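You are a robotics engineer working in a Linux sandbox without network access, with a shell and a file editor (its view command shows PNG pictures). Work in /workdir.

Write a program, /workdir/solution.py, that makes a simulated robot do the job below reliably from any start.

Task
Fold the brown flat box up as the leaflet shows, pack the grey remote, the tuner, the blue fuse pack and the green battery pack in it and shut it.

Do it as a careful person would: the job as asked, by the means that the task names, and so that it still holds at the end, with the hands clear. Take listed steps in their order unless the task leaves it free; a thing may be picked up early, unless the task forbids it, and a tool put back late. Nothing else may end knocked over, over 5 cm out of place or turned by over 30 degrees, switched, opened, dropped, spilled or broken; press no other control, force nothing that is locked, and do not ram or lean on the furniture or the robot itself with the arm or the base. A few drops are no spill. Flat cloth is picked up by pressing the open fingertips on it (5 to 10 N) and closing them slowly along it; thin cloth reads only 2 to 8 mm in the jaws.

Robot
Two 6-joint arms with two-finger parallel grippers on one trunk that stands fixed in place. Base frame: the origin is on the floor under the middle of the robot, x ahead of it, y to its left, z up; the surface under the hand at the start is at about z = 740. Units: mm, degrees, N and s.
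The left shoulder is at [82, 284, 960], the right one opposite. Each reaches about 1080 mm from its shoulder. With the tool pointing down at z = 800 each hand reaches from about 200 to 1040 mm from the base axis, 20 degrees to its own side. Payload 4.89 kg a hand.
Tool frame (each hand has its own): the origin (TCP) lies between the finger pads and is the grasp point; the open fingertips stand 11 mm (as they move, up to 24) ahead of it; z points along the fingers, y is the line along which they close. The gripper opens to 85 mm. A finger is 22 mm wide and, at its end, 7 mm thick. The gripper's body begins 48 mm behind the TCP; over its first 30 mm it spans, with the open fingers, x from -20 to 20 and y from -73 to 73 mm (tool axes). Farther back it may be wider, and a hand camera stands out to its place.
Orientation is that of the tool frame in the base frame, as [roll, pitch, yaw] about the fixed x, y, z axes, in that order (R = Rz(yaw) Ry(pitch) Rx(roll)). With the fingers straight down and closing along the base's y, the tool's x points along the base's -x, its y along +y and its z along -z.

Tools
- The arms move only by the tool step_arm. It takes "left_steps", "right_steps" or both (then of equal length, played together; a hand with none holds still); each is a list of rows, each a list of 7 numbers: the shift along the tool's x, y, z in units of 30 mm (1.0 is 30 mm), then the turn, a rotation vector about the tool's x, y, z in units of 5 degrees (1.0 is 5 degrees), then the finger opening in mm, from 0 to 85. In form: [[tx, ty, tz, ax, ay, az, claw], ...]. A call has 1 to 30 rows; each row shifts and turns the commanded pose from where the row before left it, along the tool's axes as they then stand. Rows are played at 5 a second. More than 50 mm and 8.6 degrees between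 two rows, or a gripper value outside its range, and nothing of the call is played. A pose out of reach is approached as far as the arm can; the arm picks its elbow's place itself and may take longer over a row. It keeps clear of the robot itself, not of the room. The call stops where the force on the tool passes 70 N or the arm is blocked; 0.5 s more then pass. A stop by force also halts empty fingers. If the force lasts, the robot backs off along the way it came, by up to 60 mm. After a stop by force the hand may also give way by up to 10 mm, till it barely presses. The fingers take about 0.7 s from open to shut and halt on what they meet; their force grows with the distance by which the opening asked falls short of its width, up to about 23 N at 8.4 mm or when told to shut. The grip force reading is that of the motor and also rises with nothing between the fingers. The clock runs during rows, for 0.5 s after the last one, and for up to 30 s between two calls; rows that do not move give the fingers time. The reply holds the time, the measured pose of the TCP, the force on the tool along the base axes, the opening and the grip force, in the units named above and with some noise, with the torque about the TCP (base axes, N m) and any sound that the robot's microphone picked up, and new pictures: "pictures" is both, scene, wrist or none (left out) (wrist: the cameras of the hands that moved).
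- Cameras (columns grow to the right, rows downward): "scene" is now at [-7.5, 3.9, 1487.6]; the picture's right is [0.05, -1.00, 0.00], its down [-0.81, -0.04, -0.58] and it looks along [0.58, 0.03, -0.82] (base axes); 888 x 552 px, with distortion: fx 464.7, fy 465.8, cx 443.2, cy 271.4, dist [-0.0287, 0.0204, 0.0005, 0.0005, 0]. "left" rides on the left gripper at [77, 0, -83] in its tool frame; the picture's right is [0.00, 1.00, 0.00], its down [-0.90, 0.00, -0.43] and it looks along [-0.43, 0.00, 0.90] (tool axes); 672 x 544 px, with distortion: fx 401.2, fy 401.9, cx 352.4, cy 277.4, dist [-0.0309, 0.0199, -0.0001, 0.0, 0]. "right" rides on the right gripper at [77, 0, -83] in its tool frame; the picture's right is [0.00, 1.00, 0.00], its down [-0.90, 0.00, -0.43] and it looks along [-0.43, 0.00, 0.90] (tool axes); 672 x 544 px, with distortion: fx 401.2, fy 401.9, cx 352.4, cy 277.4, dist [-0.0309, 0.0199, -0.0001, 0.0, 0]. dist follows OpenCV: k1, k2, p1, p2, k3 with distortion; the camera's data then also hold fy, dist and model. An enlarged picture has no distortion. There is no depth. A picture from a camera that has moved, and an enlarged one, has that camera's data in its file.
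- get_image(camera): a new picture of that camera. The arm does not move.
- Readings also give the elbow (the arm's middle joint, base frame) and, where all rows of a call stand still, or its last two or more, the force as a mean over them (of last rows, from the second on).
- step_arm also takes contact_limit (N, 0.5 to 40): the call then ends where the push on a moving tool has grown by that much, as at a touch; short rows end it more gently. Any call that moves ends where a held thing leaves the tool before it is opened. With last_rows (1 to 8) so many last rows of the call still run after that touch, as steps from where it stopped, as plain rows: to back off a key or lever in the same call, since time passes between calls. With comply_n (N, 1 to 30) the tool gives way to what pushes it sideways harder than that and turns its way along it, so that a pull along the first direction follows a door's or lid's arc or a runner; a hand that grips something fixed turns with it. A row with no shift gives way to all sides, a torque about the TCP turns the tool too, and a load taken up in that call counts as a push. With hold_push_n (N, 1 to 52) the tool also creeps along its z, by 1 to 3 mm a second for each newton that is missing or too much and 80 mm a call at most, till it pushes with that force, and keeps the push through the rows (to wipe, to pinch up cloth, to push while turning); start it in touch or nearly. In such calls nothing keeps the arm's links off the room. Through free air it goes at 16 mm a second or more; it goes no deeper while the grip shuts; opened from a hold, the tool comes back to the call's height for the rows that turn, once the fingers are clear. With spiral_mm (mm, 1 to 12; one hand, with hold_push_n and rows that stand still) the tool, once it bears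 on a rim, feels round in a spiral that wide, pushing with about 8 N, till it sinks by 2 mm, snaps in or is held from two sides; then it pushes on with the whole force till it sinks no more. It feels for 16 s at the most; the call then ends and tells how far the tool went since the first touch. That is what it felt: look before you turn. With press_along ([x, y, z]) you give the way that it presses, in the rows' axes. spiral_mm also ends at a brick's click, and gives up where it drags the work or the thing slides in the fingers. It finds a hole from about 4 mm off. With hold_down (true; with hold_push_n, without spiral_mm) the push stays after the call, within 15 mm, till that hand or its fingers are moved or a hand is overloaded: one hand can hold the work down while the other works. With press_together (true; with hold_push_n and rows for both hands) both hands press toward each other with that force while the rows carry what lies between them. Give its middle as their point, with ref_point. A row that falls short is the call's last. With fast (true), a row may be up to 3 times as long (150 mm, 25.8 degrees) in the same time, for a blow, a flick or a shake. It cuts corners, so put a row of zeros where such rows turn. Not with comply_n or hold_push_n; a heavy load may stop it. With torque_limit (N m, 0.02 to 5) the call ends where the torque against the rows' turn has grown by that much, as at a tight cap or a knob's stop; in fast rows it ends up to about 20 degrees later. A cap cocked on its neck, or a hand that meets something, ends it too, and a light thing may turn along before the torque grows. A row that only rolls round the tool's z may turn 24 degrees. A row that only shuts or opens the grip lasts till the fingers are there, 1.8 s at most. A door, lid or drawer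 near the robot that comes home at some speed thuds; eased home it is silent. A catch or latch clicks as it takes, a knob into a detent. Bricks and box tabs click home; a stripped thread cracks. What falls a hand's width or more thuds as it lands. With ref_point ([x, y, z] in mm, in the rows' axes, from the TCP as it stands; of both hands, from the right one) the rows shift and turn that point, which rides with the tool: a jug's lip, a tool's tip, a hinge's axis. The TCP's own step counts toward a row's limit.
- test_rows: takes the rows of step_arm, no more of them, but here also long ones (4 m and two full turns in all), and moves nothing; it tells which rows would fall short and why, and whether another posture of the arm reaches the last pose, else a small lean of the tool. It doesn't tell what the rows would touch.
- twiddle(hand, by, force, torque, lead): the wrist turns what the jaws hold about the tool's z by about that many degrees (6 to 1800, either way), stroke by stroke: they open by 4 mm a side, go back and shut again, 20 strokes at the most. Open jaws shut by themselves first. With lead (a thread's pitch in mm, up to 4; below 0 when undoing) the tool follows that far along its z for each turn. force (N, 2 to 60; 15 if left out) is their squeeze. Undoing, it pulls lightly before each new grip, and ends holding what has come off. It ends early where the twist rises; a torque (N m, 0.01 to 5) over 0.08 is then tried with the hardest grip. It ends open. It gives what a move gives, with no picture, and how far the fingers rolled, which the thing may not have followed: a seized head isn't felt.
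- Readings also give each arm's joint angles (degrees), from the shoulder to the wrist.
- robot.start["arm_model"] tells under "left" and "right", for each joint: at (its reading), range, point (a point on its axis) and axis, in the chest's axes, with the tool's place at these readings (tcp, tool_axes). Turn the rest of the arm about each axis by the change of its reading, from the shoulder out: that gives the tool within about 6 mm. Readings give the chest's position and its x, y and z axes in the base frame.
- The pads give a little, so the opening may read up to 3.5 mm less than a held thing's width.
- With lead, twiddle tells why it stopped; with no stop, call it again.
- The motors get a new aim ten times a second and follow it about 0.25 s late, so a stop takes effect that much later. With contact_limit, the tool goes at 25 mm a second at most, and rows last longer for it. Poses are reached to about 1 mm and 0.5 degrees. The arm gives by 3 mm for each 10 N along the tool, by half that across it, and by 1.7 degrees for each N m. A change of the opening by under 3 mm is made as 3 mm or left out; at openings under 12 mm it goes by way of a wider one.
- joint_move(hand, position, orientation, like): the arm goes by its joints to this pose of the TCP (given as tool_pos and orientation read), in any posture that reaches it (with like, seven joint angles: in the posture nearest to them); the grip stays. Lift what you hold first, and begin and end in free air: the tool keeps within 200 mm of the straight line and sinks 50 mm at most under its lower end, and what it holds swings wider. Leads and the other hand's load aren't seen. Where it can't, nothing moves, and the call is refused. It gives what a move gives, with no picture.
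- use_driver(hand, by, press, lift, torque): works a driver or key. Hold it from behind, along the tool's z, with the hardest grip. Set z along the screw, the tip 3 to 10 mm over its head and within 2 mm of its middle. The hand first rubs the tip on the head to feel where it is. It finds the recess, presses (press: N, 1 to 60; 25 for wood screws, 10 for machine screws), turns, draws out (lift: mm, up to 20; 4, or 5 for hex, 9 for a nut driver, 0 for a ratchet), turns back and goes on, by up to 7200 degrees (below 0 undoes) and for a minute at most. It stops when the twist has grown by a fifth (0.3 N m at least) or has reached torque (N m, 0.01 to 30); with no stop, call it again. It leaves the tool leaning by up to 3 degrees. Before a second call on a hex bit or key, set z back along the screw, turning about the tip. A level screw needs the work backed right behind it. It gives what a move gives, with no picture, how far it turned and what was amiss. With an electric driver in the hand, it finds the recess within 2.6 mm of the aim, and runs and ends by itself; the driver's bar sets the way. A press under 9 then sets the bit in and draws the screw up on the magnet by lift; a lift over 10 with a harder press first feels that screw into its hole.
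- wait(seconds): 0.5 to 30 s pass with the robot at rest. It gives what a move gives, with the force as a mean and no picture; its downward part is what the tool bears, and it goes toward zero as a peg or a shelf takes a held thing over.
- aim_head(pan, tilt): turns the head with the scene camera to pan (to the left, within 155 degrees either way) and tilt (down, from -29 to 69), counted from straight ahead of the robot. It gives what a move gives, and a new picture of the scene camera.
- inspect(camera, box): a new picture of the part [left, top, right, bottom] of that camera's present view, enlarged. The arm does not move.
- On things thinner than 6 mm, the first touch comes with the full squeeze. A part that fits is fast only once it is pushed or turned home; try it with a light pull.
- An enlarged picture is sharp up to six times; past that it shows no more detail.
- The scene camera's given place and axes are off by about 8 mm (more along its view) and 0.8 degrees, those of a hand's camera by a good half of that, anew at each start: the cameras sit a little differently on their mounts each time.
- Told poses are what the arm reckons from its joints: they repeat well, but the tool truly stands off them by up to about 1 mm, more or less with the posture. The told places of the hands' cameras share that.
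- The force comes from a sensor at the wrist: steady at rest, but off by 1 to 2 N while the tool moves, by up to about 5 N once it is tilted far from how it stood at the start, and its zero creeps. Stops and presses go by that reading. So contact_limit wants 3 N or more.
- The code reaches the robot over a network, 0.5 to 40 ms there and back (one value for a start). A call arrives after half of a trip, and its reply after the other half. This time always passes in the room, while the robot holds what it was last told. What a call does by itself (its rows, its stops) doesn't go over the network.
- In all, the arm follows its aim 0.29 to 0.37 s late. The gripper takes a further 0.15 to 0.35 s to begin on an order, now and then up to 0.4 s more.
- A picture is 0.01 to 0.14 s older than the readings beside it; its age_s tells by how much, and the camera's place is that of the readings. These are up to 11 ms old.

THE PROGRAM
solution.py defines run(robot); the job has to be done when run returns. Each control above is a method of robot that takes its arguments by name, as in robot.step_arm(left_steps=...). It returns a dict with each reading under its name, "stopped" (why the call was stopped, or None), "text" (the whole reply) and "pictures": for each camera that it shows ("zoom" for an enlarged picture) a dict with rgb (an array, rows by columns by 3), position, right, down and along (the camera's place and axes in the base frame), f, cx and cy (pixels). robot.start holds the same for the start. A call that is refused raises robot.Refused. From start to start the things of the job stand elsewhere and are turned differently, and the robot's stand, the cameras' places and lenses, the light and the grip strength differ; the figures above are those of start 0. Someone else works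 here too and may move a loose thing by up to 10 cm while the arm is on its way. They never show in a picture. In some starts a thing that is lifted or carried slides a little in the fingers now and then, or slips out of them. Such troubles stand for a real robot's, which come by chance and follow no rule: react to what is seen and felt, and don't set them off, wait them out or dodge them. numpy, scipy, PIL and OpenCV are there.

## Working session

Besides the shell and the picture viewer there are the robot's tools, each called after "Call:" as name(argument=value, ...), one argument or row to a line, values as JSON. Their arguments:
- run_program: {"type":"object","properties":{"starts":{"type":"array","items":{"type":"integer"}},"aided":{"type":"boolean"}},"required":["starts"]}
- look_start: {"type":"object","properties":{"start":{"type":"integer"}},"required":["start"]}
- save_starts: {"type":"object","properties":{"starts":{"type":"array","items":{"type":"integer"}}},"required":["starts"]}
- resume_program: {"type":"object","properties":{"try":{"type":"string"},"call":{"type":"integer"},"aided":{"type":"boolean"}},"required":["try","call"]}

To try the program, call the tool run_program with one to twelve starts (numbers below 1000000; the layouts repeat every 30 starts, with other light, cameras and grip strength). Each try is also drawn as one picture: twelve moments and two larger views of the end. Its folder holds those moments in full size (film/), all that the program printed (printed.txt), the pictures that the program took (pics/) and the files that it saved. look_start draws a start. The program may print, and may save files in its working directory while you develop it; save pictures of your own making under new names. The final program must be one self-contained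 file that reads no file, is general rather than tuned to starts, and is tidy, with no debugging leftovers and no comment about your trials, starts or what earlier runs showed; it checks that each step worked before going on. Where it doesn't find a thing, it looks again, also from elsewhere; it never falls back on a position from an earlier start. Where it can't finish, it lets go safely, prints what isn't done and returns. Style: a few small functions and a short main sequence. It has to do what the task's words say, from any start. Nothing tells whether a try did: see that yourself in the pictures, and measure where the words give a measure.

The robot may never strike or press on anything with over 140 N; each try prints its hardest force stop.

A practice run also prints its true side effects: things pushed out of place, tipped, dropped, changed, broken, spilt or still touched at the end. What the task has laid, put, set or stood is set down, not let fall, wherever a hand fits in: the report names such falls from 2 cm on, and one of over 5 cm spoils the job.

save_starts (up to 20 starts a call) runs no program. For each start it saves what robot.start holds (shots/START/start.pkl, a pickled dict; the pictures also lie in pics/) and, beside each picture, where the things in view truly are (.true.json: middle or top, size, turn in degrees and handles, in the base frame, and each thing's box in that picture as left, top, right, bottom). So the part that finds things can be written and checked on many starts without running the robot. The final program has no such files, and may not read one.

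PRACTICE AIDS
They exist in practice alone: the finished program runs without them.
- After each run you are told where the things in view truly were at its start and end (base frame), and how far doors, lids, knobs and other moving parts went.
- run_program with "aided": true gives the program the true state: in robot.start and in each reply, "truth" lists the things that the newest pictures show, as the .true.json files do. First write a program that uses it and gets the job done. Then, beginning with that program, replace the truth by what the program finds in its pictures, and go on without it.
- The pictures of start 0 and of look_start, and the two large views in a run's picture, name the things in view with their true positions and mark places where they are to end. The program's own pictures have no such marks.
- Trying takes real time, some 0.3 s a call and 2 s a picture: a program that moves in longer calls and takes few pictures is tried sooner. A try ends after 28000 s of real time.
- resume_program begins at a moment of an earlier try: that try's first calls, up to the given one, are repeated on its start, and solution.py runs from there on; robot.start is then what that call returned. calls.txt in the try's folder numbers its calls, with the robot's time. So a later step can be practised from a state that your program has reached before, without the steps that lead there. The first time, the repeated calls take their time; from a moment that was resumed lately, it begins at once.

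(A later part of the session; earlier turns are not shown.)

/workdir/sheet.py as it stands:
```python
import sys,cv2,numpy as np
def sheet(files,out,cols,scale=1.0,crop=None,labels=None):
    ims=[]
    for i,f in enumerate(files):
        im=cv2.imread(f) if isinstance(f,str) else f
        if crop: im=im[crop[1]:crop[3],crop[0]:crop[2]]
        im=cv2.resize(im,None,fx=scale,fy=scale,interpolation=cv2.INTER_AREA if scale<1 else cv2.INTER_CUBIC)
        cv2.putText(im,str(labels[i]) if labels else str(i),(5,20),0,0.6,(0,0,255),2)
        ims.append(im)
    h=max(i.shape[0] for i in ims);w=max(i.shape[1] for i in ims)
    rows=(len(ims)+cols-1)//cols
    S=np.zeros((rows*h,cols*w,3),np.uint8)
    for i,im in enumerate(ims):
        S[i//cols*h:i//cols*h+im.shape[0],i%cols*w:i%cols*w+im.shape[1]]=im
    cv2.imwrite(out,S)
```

View /workdir/pics/all0.png

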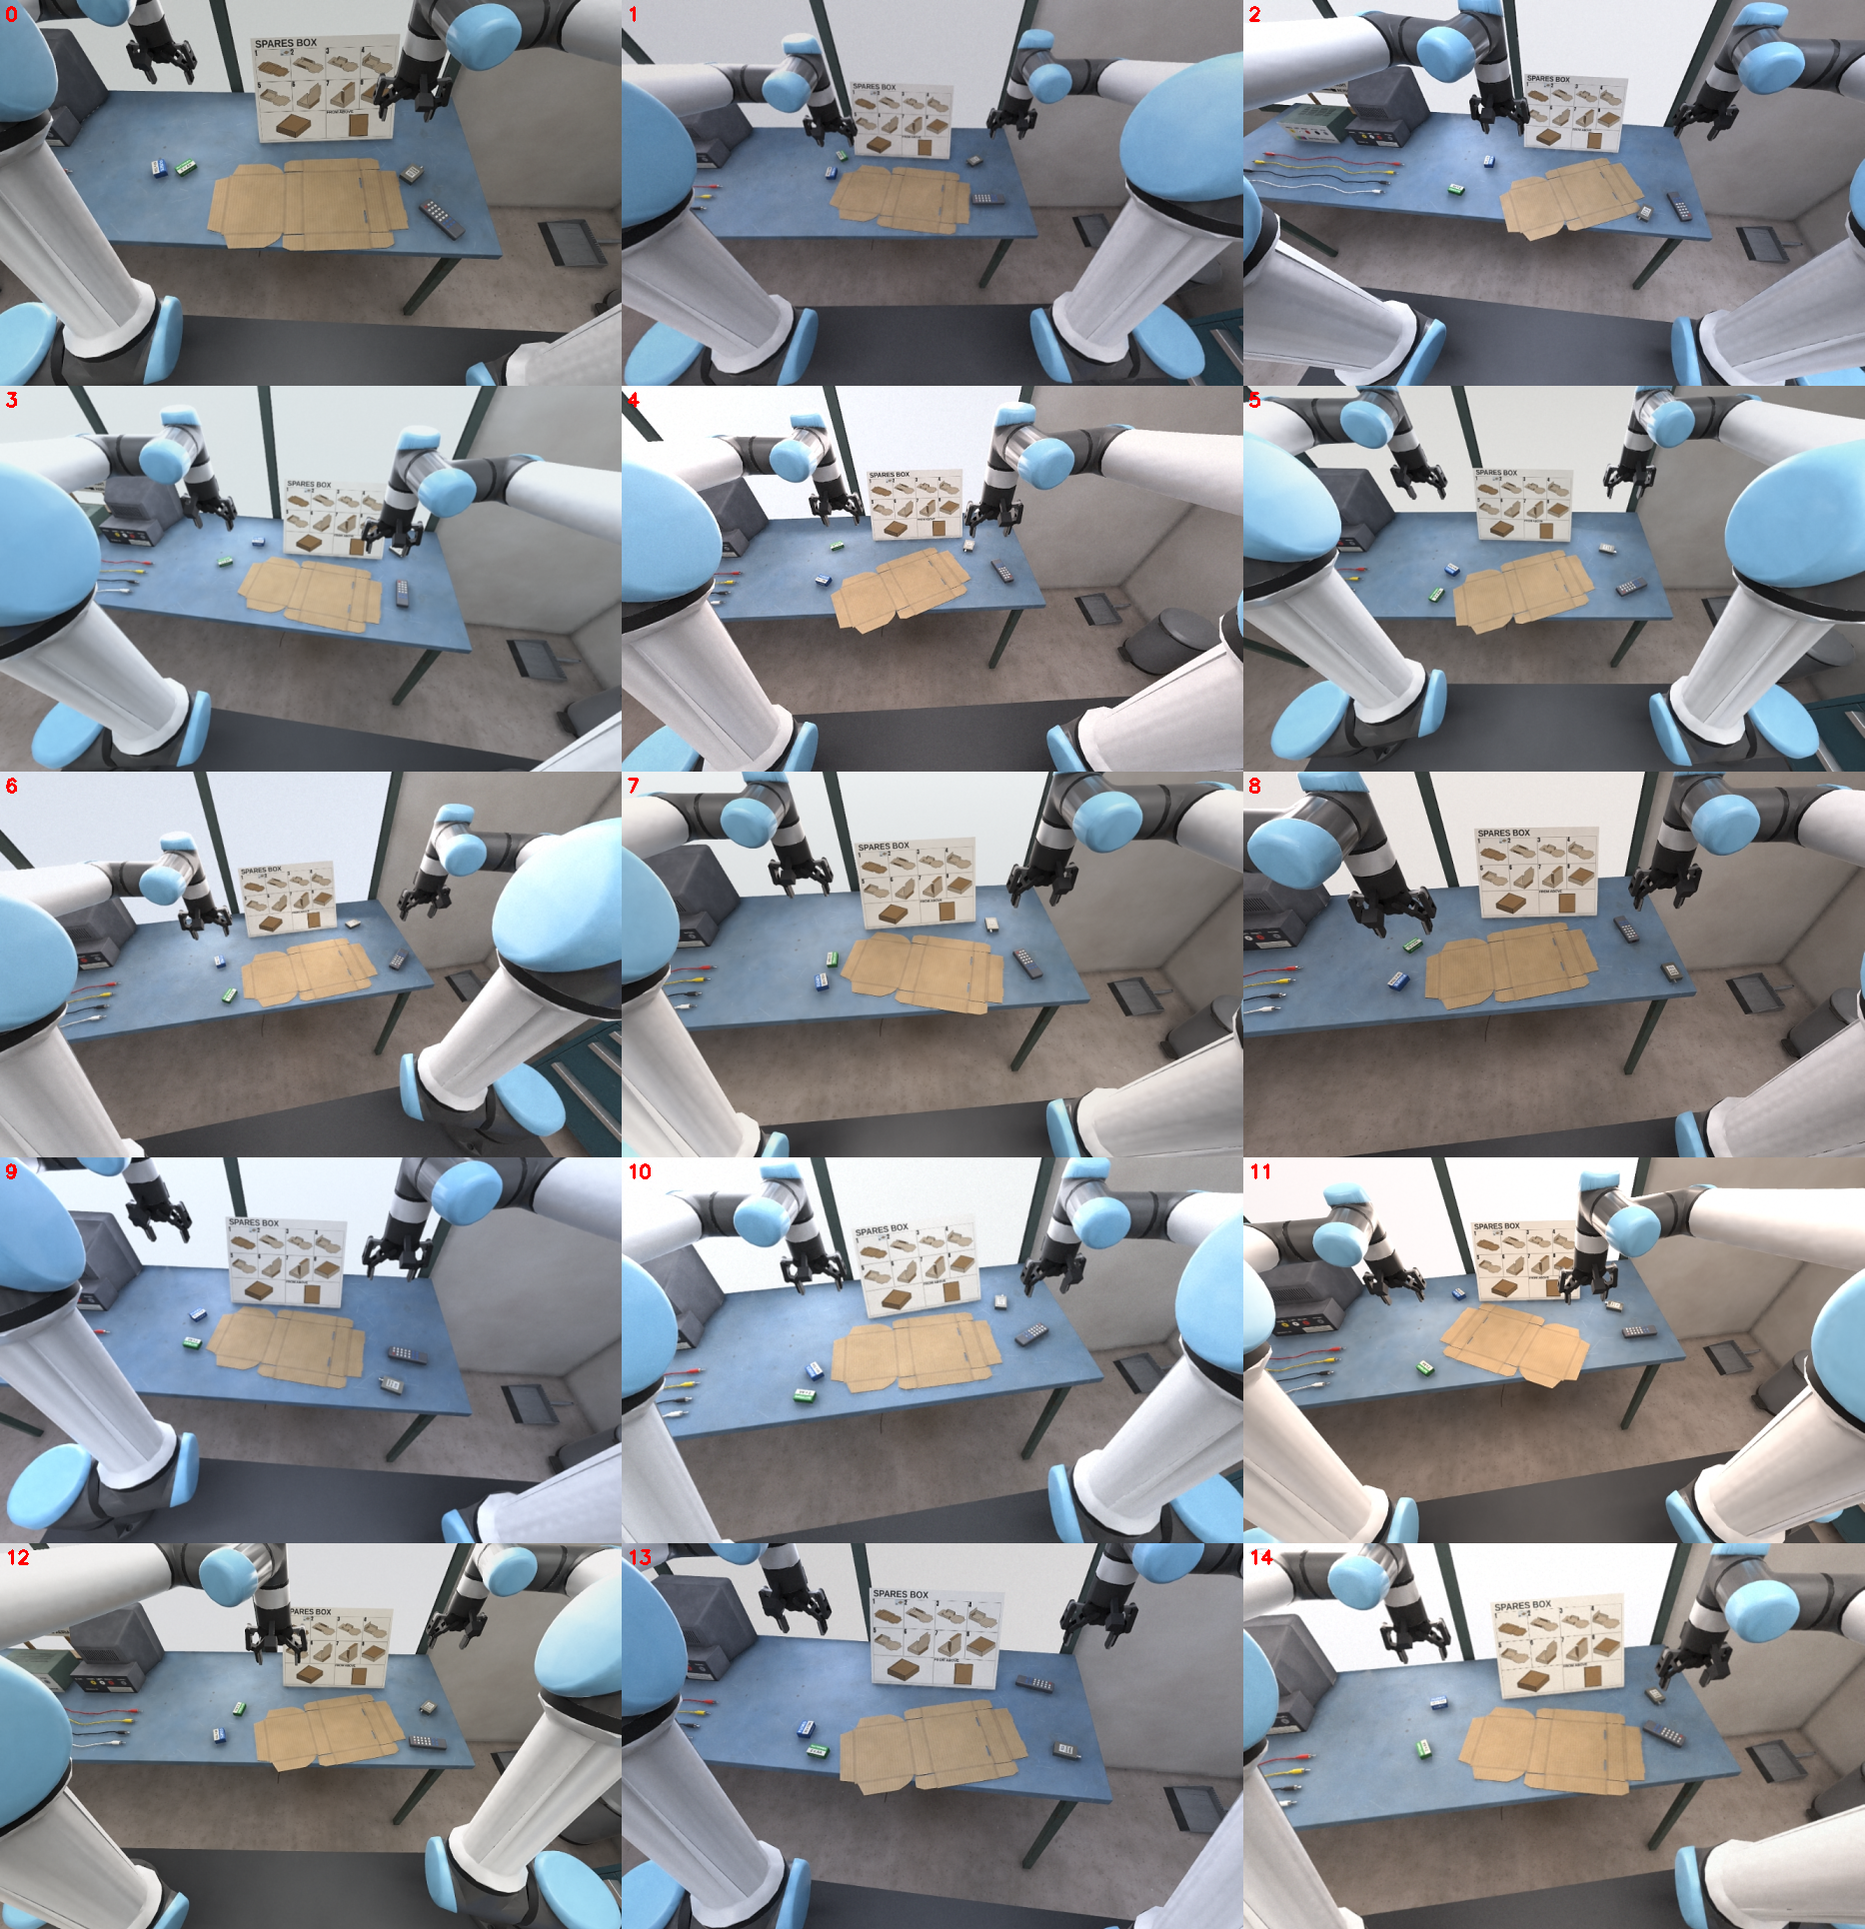

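View /workdir/pics/all1.png

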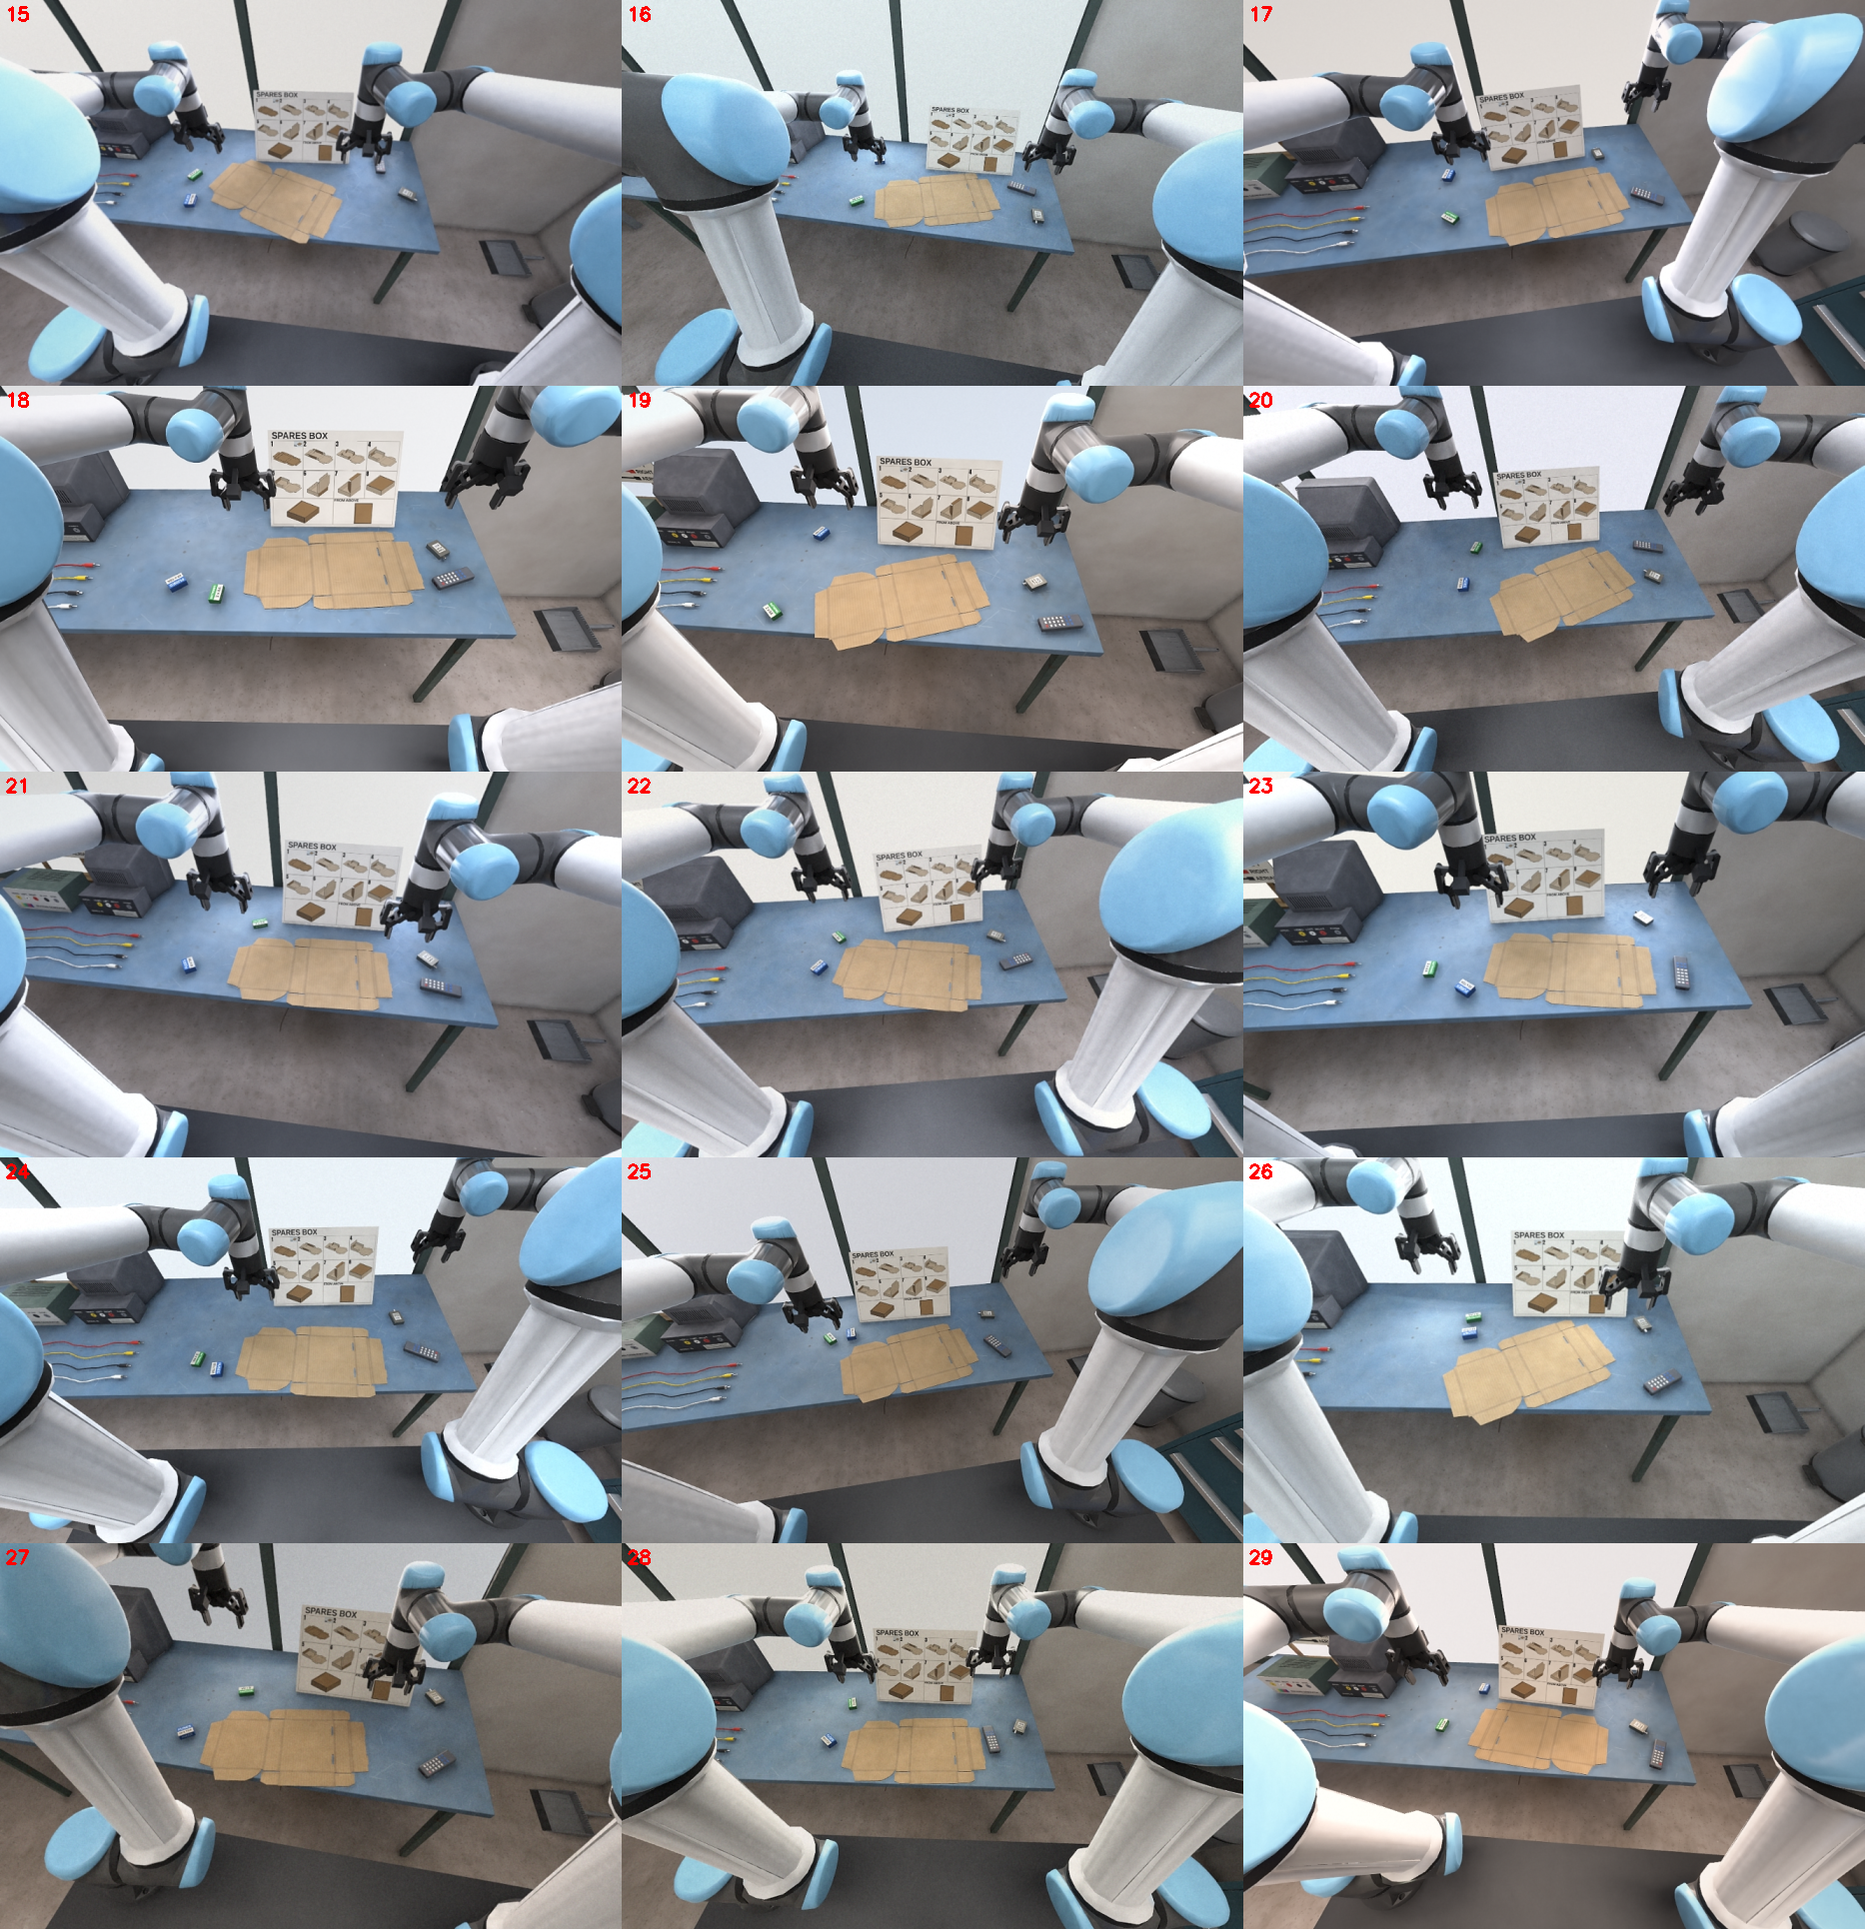

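```bash
cd /workdir; cat > solution.py <<'E'
import numpy as np, json
def run(robot):
    T=robot.start.get('truth')
    for t in T if isinstance(T,list) else T.get('things',T): print(t)
    r=robot.step_arm(right_steps=[[0,-1.5,0,0,0,0,85]]*6, left_steps=[[0,0.5,0,0,0,0,85]]*6, pictures='scene')
    print(r['text'])
    for t in r['truth']: print(t)
    for box in ([355,40,580,210],[360,60,470,120],[465,60,575,120],[360,105,470,165],[465,105,575,165],[370,150,570,205],[280,215,440,370],[430,215,590,370]):
        r=robot.inspect(camera='scene',box=box)
        print(r['text'][-300:], r['pictures']['zoom']['rgb'].shape)
E
```

```text
(no output)
```

Call:
run_program(
  starts=[0],
  aided=true,
)

```text
start 0: the program ran to its end; ended at 2 s after 9 calls; force stops 0; side effects: none; picture: runs/003_start0/film.png
truly, at the start (base frame, mm): brown flat box middle [499.0, -30.0, 741.0], turned 4.0 degrees; grey remote middle [445.0, -311.0, 749.0], turned -52.0 degrees; brown flat box inside top [499.0, -28.0, 743.0], turned 4.0 degrees; tuner middle [598.0, -258.0, 748.0], turned -133.0 degrees; blue fuse pack middle [585.0, 486.0, 751.0], turned -156.0 degrees; green battery pack middle [593.0, 410.0, 749.0], turned -44.0 degrees; brown flat box wall top middle [509.0, -168.0, 741.0], turned to -0.0 degrees (shut 90.0, open 0.0); brown flat box inner wall middle [511.0, -194.0, 741.0], turned to -0.0 degrees (shut 90.0, open 0.0); brown flat box front wall middle [507.0, -140.0, 741.0], turned to -0.0 degrees (shut 90.0, open 0.0); brown flat box right front ear middle [632.0, -133.0, 741.0], turned to -0.0 degrees (shut 90.0, open 0.0); brown flat box left front ear middle [382.0, -151.0, 741.0], turned to -0.0 degrees (shut 90.0, open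 0.0); brown flat box right side middle [624.0, -20.0, 741.0], turned to 0.0 degrees (shut 90.0, open 0.0); brown flat box right lid wing middle [598.0, 198.0, 741.0], turned to 0.0 degrees (shut 90.0, open 0.0); brown flat box lid flap middle [475.0, 287.0, 741.0], turned to 0.0 degrees (shut 90.0, open 0.0); brown flat box left side middle [373.0, -39.0, 741.0], turned to 0.0 degrees (shut 90.0, open 0.0); brown flat box back wall middle [491.0, 81.0, 741.0], turned to -0.0 degrees (shut 90.0, open 0.0)
truly, at the end (base frame, mm): brown flat box middle [499.0, -30.0, 741.0], turned 4.0 degrees; grey remote middle [445.0, -311.0, 749.0], turned -52.0 degrees; brown flat box inside top [499.0, -28.0, 743.0], turned 4.0 degrees; tuner middle [598.0, -258.0, 748.0], turned -133.0 degrees; blue fuse pack middle [585.0, 486.0, 751.0], turned -156.0 degrees; green battery pack middle [593.0, 410.0, 749.0], turned -44.0 degrees; brown flat box inner wall middle [511.0, -194.0, 741.0], turned to -0.0 degrees (shut 90.0, open 0.0); brown flat box lid flap middle [475.0, 287.0, 741.0], turned to 0.0 degrees (shut 90.0, open 0.0); brown flat box right lid wing middle [598.0, 198.0, 741.0], turned to 0.0 degrees (shut 90.0, open 0.0); brown flat box wall top middle [509.0, -168.0, 741.0], turned to -0.0 degrees (shut 90.0, open 0.0); brown flat box front wall middle [507.0, -140.0, 741.0], turned to -0.0 degrees (shut 90.0, open 0.0); red plug middle [569.0, 779.0, 746.0], turned 0.0 degrees; brown flat box right front ear middle [632.0, -133.0, 741.0], turned to -0.0 degrees (shut 90.0, open 0.0); brown flat box left front ear middle [382.0, -151.0, 741.0], turned to -0.0 degrees (shut 90.0, open 0.0); brown flat box lid middle [483.0, 186.0, 741.0], turned to 0.0 degrees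 (shut 90.0, open 0.0)
truly, parts that move: brown flat box wall top turns from 90 (shut) to 0 (open) degrees: -0 at the start, -0 to -0 on the way, -0 at the end; brown flat box inner wall turns from 90 (shut) to 0 (open) degrees: -0 at the start, -0 to -0 on the way, -0 at the end; brown flat box front wall turns from 90 (shut) to 0 (open) degrees: -0 at the start, -0 to -0 on the way, -0 at the end; brown flat box right front ear turns from 90 (shut) to 0 (open) degrees: -0 at the start, -0 to -0 on the way, -0 at the end; brown flat box left front ear turns from 90 (shut) to 0 (open) degrees: -0 at the start, -0 to -0 on the way, -0 at the end; brown flat box right side turns from 90 (shut) to 0 (open) degrees: 0 at the start, 0 to 0 on the way, 0 at the end; brown flat box right lid wing turns from 90 (shut) to 0 (open) degrees: 0 at the start, 0 to 0 on the way, 0 at the end; brown flat box lid flap turns from 90 (shut) to 0 (open) degrees: 0 at the start, 0 to 0 on the way, 0 at the end
6.0, 'tilt': 0, 'foot_top_z': [740.0, 762.0]}
{'name': 'green battery pack', 'centre': [593.0, 410.0, 749.0], 'size': [55.0, 32.0, 18.0], 'yaw': -44.0, 'tilt': 0, 'foot_top_z': [740.0, 758.0]}
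{'name': 'brown flat box inner wall', 'centre': [511.0, -194.0, 741.0], 'handles': [[512.0, -210.0, 741.0]], 'moves': 'turns', 'axis': [-1.0, -0.07, 0.0], 'pivot': [509.0, -171.0, 741.0], 'now': -0.0, 'shut_open': [90.0, 0.0]}
{'name': 'brown flat box lid flap', 'centre': [475.0, 287.0, 741.0], 'handles': [[474.0, 299.0, 741.0]], 'moves': 'turns', 'axis': [1.0, 0.07, 0.0], 'pivot': [477.0, 267.0, 741.0], 'now': 0.0, 'shut_open': [90.0, 0.0]}
{'name': 'brown flat box right lid wing', 'centre': [598.0, 198.0, 741.0], 'handles': [[610.0, 209.0, 741.0]], 'moves': 'turns', 'axis': [0.07, -1.0, 0.0], 'pivot': [579.0, 193.0, 741.0], 'now': 0.0, 'shut_open': [90.0, 0.0]}
{'name': 'brown flat box wall top', 'centre': [509.0, -168.0, 741.0], 'moves': 'turns', 'axis': [-1.0, -0.07, 0.0], 'pivot': [509.0, -164.0, 741.0], 'now': -0.0, 'shut_open': [90.0, 0.0]}
{'name': 'brown flat box front wall', 'centre': [507.0, -140.0, 741.0], 'moves': 'turns', 'axis': [-1.0, -0.07, 0.0], 'pivot': [505.0, -116.0, 741.0], 'now': -0.0, 'shut_open': [90.0, 0.0]}
{'name': 'red plug', 'centre': [569.0, 779.0, 746.0], 'size': [12.0, 12.0, 56.0], 'yaw': 0.0, 'tilt': 90, 'foot_top_z': [738.0, 754.0]}
{'name': 'brown flat box right front ear', 'centre': [632.0, -133.0, 741.0], 'handles': [[630.0, -156.0, 741.0]], 'moves': 'turns', 'axis': [-1.0, -0.07, 0.0], 'pivot': [631.0, -103.0, 741.0], 'now': -0.0, 'shut_open': [90.0, 0.0]}
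{'name': 'brown flat box left front ear', 'centre': [382.0, -151.0, 741.0], 'handles': [[393.0, -173.0, 741.0]], 'moves': 'turns', 'axis': [-1.0, -0.07, 0.0], 'pivot': [379.0, -122.0, 741.0], 'now': -0.0, 'shut_open': [90.0, 0.0]}
{'name': 'brown flat box lid', 'centre': [483.0, 186.0, 741.0], 'moves': 'turns', 'axis': [1.0, 0.07, 0.0], 'pivot': [489.0, 104.0, 741.0], 'now': 0.0, 'shut_open': [90.0, 0.0]}
3.21 times; it has an f, cx and cy of its own (549, 888, 3)
8.02 times; it has an f, cx and cy of its own (549, 888, 3)
8.02 times; it has an f, cx and cy of its own (549, 888, 3)
8.04 times; it has an f, cx and cy of its own (549, 888, 3)
8.03 times; it has an f, cx and cy of its own (549, 888, 3)
4.43 times; it has an f, cx and cy of its own (549, 888, 3)
3.54 times; it has an f, cx and cy of its own (549, 888, 3)
3.54 times; it has an f, cx and cy of its own (549, 888, 3)
```

```bash
cd /workdir; ls runs runs/003_start0 runs/003_start0/*/; cat runs/003_start0/calls.txt; python3 -c "
from sheet import *
import glob
f=sorted(glob.glob('runs/003_start0/pics/*zoom*.png'));print(f)
sheet(f[1:5],'pics/leaf.png',2,1.0)
sheet(f[6:8],'pics/blank.png',2,1.0)
"
```

```text
runs:
003_start0

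runs/003_start0:
calls.txt
film
film.png
pics
printed.txt
solution.py

runs/003_start0/film/:
00_0s.png
01_0s.png
02_0s.png
03_2s.png
04_2s.png
05_2s.png
06_2s.png
07_2s.png
08_2s.png
09_2s.png
10_2s.png
11_2s.png

runs/003_start0/pics/:
000_left.json
000_left.png
000_right.json
000_right.png
000_scene.json
000_scene.png
001_scene.json
001_scene.png
002_zoom.json
002_zoom.png
003_zoom.json
003_zoom.png
004_zoom.json
004_zoom.png
005_zoom.json
005_zoom.png
006_zoom.json
006_zoom.png
007_zoom.json
007_zoom.png
008_zoom.json
008_zoom.png
009_zoom.json
009_zoom.png
1 1.9 s step_arm
2 1.9 s inspect
3 1.9 s inspect
4 2.0 s inspect
5 2.0 s inspect
6 2.0 s inspect
7 2.0 s inspect
8 2.1 s inspect
9 2.1 s inspect
['runs/003_start0/pics/002_zoom.png', 'runs/003_start0/pics/003_zoom.png', 'runs/003_start0/pics/004_zoom.png', 'runs/003_start0/pics/005_zoom.png', 'runs/003_start0/pics/006_zoom.png', 'runs/003_start0/pics/007_zoom.png', 'runs/003_start0/pics/008_zoom.png', 'runs/003_start0/pics/009_zoom.png']
```

View /workdir/pics/leaf.png

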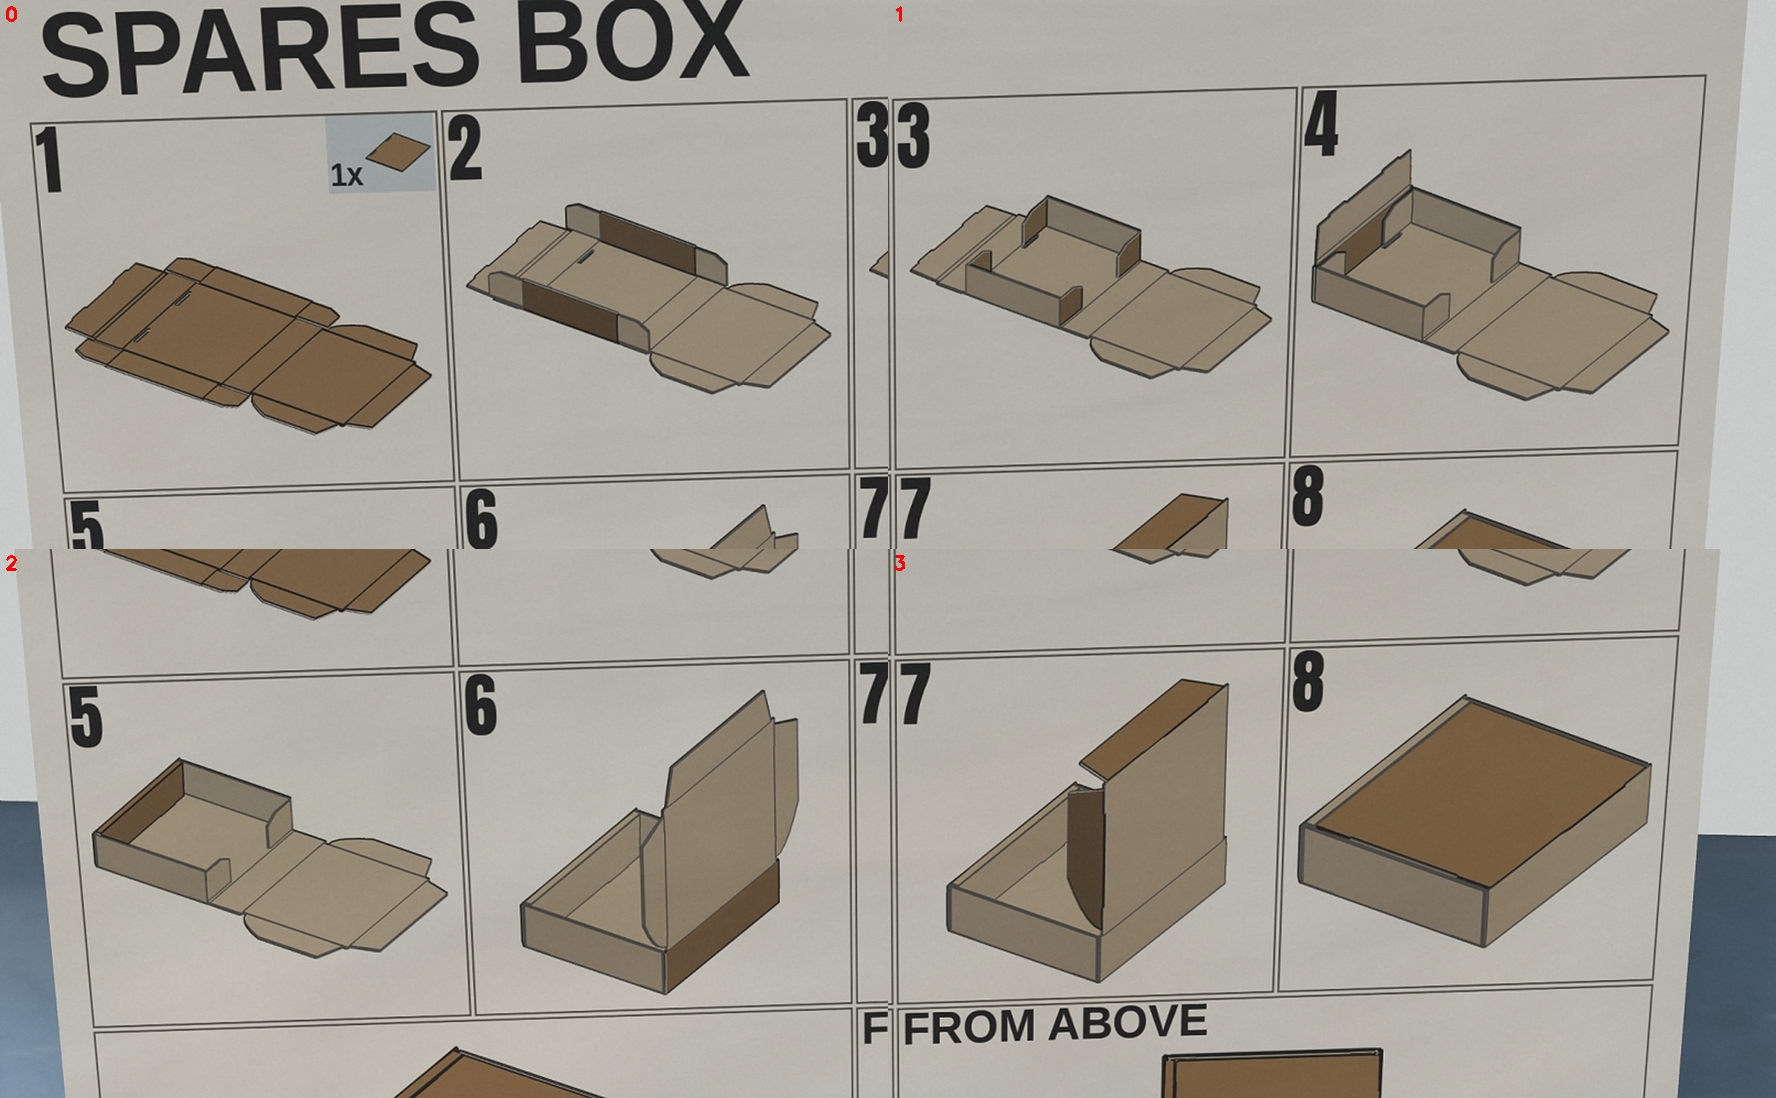

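View /workdir/pics/blank.png

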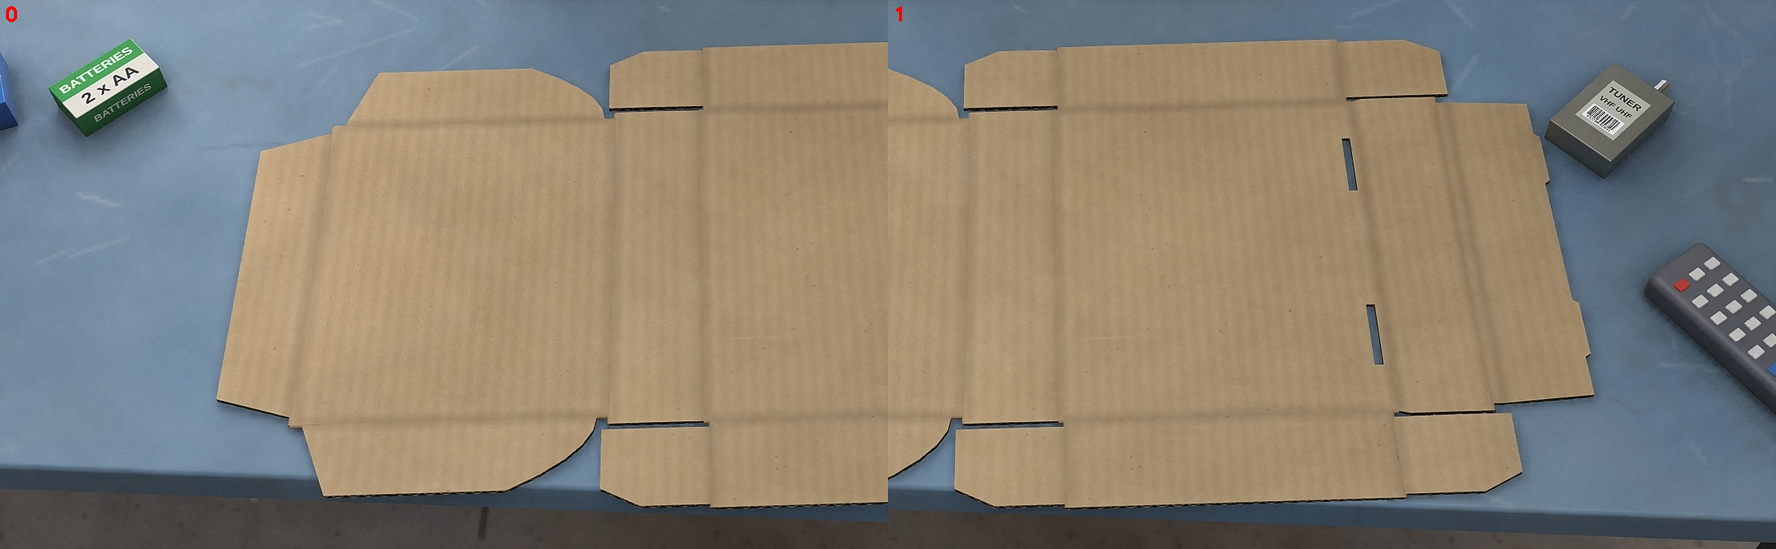

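```bash
cd /workdir; cat > geo.py <<'E'
import json,numpy as np,collections
D=collections.defaultdict(list)
for i in range(30):
    T={}
    for c in ['scene','left','right']:
        for t in json.load(open(f'shots/{i}/pics/000_{c}.true.json'))['things']: T[t['name']]=t
    b=T['brown flat box']; c=np.array(b['centre'][:2])
    a=T['brown flat box lid flap']['centre'][:2] if 'brown flat box lid flap' in T else None
    yaw=np.radians(b['yaw'])
    if a is not None:
        d=np.array(a)-c; yaw=np.arctan2(d[1],d[0])-np.pi/2
    R=np.array([[np.cos(yaw),-np.sin(yaw)],[np.sin(yaw),np.cos(yaw)]])
    for n,t in T.items():
        if n.startswith('brown flat box '):
            for k in ['centre','pivot','top']:
                if k in t: D[n[15:],k].append(R.T@(np.array(t[k][:2])-c))
            if 'handles' in t: D[n[15:],'handle'].append(R.T@(np.array(t['handles'][0][:2])-c))
    if 'leaflet' in T: print(i,T['leaflet'])
    if i>=28: print(i,b)
for k in sorted(D): print(k,len(D[k]),np.mean(D[k],0).round(1),np.std(D[k],0).round(1))
E
python3 geo.py
```

```text
5 {'name': 'leaflet', 'centre': [889.0, 115.0, 873.0], 'size': [420.0, 193.0, 265.0], 'yaw': -92.0, 'tilt': 0, 'foot_top_z': [740.0, 1005.0], 'box': [449, 288, 707, 565]}
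22 {'name': 'leaflet', 'centre': [876.0, -64.0, 873.0], 'size': [420.0, 193.0, 265.0], 'yaw': -85.0, 'tilt': 0, 'foot_top_z': [740.0, 1005.0], 'box': [308, 293, 707, 565]}
27 {'name': 'leaflet', 'centre': [819.0, -18.0, 873.0], 'size': [420.0, 193.0, 265.0], 'yaw': -91.0, 'tilt': 0, 'foot_top_z': [740.0, 1005.0], 'box': [188, 362, 686, 565]}
28 {'name': 'brown flat box', 'centre': [506.0, 26.0, 741.0], 'size': [203.0, 173.0, 3.0], 'yaw': 2.0, 'tilt': 0, 'foot_top_z': [740.0, 743.0], 'box': [458, -11, 707, 176]}
29 {'name': 'brown flat box', 'centre': [575.0, 186.0, 741.0], 'size': [203.0, 173.0, 3.0], 'yaw': 173.0, 'tilt': 0, 'foot_top_z': [740.0, 743.0], 'box': [601, 26, 707, 277]}
('back wall', 'centre') 22 [1.000e-01 1.107e+02] [0.3 0.4]
('back wall', 'pivot') 22 [ 0.1 86.5] [0.3 0.4]
('front wall', 'centre') 26 [ 1.000e-01 -1.108e+02] [0.5 0.3]
('front wall', 'pivot') 26 [  0.1 -86.7] [0.4 0.5]
('inner wall', 'centre') 29 [ 1.000e-01 -1.652e+02] [0.5 0.4]
('inner wall', 'handle') 29 [ 1.000e-01 -1.807e+02] [0.4 0.4]
('inner wall', 'pivot') 29 [ 1.000e-01 -1.415e+02] [0.5 0.5]
('inside', 'top') 30 [0.  1.6] [0.4 0.5]
('left back ear', 'centre') 10 [-125.3  110.2] [0.3 0.4]
('left back ear', 'handle') 10 [-115.9  130.5] [0.3 0.4]
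('left back ear', 'pivot') 10 [-126.2   83. ] [0.3 0.3]
('left front ear', 'centre') 21 [-125.5 -112.3] [0.5 0.4]
('left front ear', 'handle') 21 [-115.8 -135.1] [0.5 0.5]
('left front ear', 'pivot') 21 [-126.3  -83.1] [0.3 0.4]
('left lid wing', 'centre') 21 [-115.5  219.4] [0.3 0.4]
('left lid wing', 'handle') 21 [-128.9  230.3] [0.3 0.3]
('left lid wing', 'pivot') 21 [-96.8 216.4] [0.3 0.3]
('left side', 'centre') 14 [-1.256e+02 -1.000e-01] [0.5 0.5]
('left side', 'pivot') 14 [-1.014e+02 -1.000e-01] [0.5 0.4]
('lid', 'centre') 28 [1.000e-01 2.162e+02] [0.4 0.4]
('lid', 'pivot') 28 [1.000e-01 1.346e+02] [0.5 0.4]
('lid flap', 'centre') 29 [  0.  317.2] [0.  0.4]
('lid flap', 'handle') 29 [1.000e-01 3.296e+02] [0.4 0.4]
('lid flap', 'pivot') 29 [1.000e-01 2.976e+02] [0.4 0.4]
('right back ear', 'centre') 14 [125.4 110.2] [0.3 0.5]
('right back ear', 'handle') 14 [121.2 130.7] [0.4 0.3]
('right back ear', 'pivot') 14 [126.2  83.3] [0.3 0.5]
('right front ear', 'centre') 19 [ 125.6 -112.4] [0.5 0.5]
('right front ear', 'handle') 19 [ 121.3 -135.1] [0.4 0.5]
('right front ear', 'pivot') 19 [126.3 -83.2] [0.4 0.5]
('right lid wing', 'centre') 26 [115.6 219.4] [0.4 0.5]
('right lid wing', 'handle') 26 [129.  230.3] [0.4 0.4]
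('right lid wing', 'pivot') 26 [ 97.  216.3] [0.4 0.3]
('right side', 'centre') 9 [125.7  -0. ] [0.4 0.5]
('right side', 'pivot') 9 [ 1.016e+02 -1.000e-01] [0.4 0.6]
('wall top', 'centre') 29 [ 1.000e-01 -1.382e+02] [0.4 0.4]
('wall top', 'pivot') 29 [ 1.000e-01 -1.346e+02] [0.4 0.4]
```

```bash
cd /workdir; python3 -c "
import cv2
print(cv2.imread('runs/003_start0/film.png').shape, cv2.imread('runs/003_start0/film/11_2s.png').shape)"
```

```text
(1000, 1280, 3) (400, 640, 3)
```

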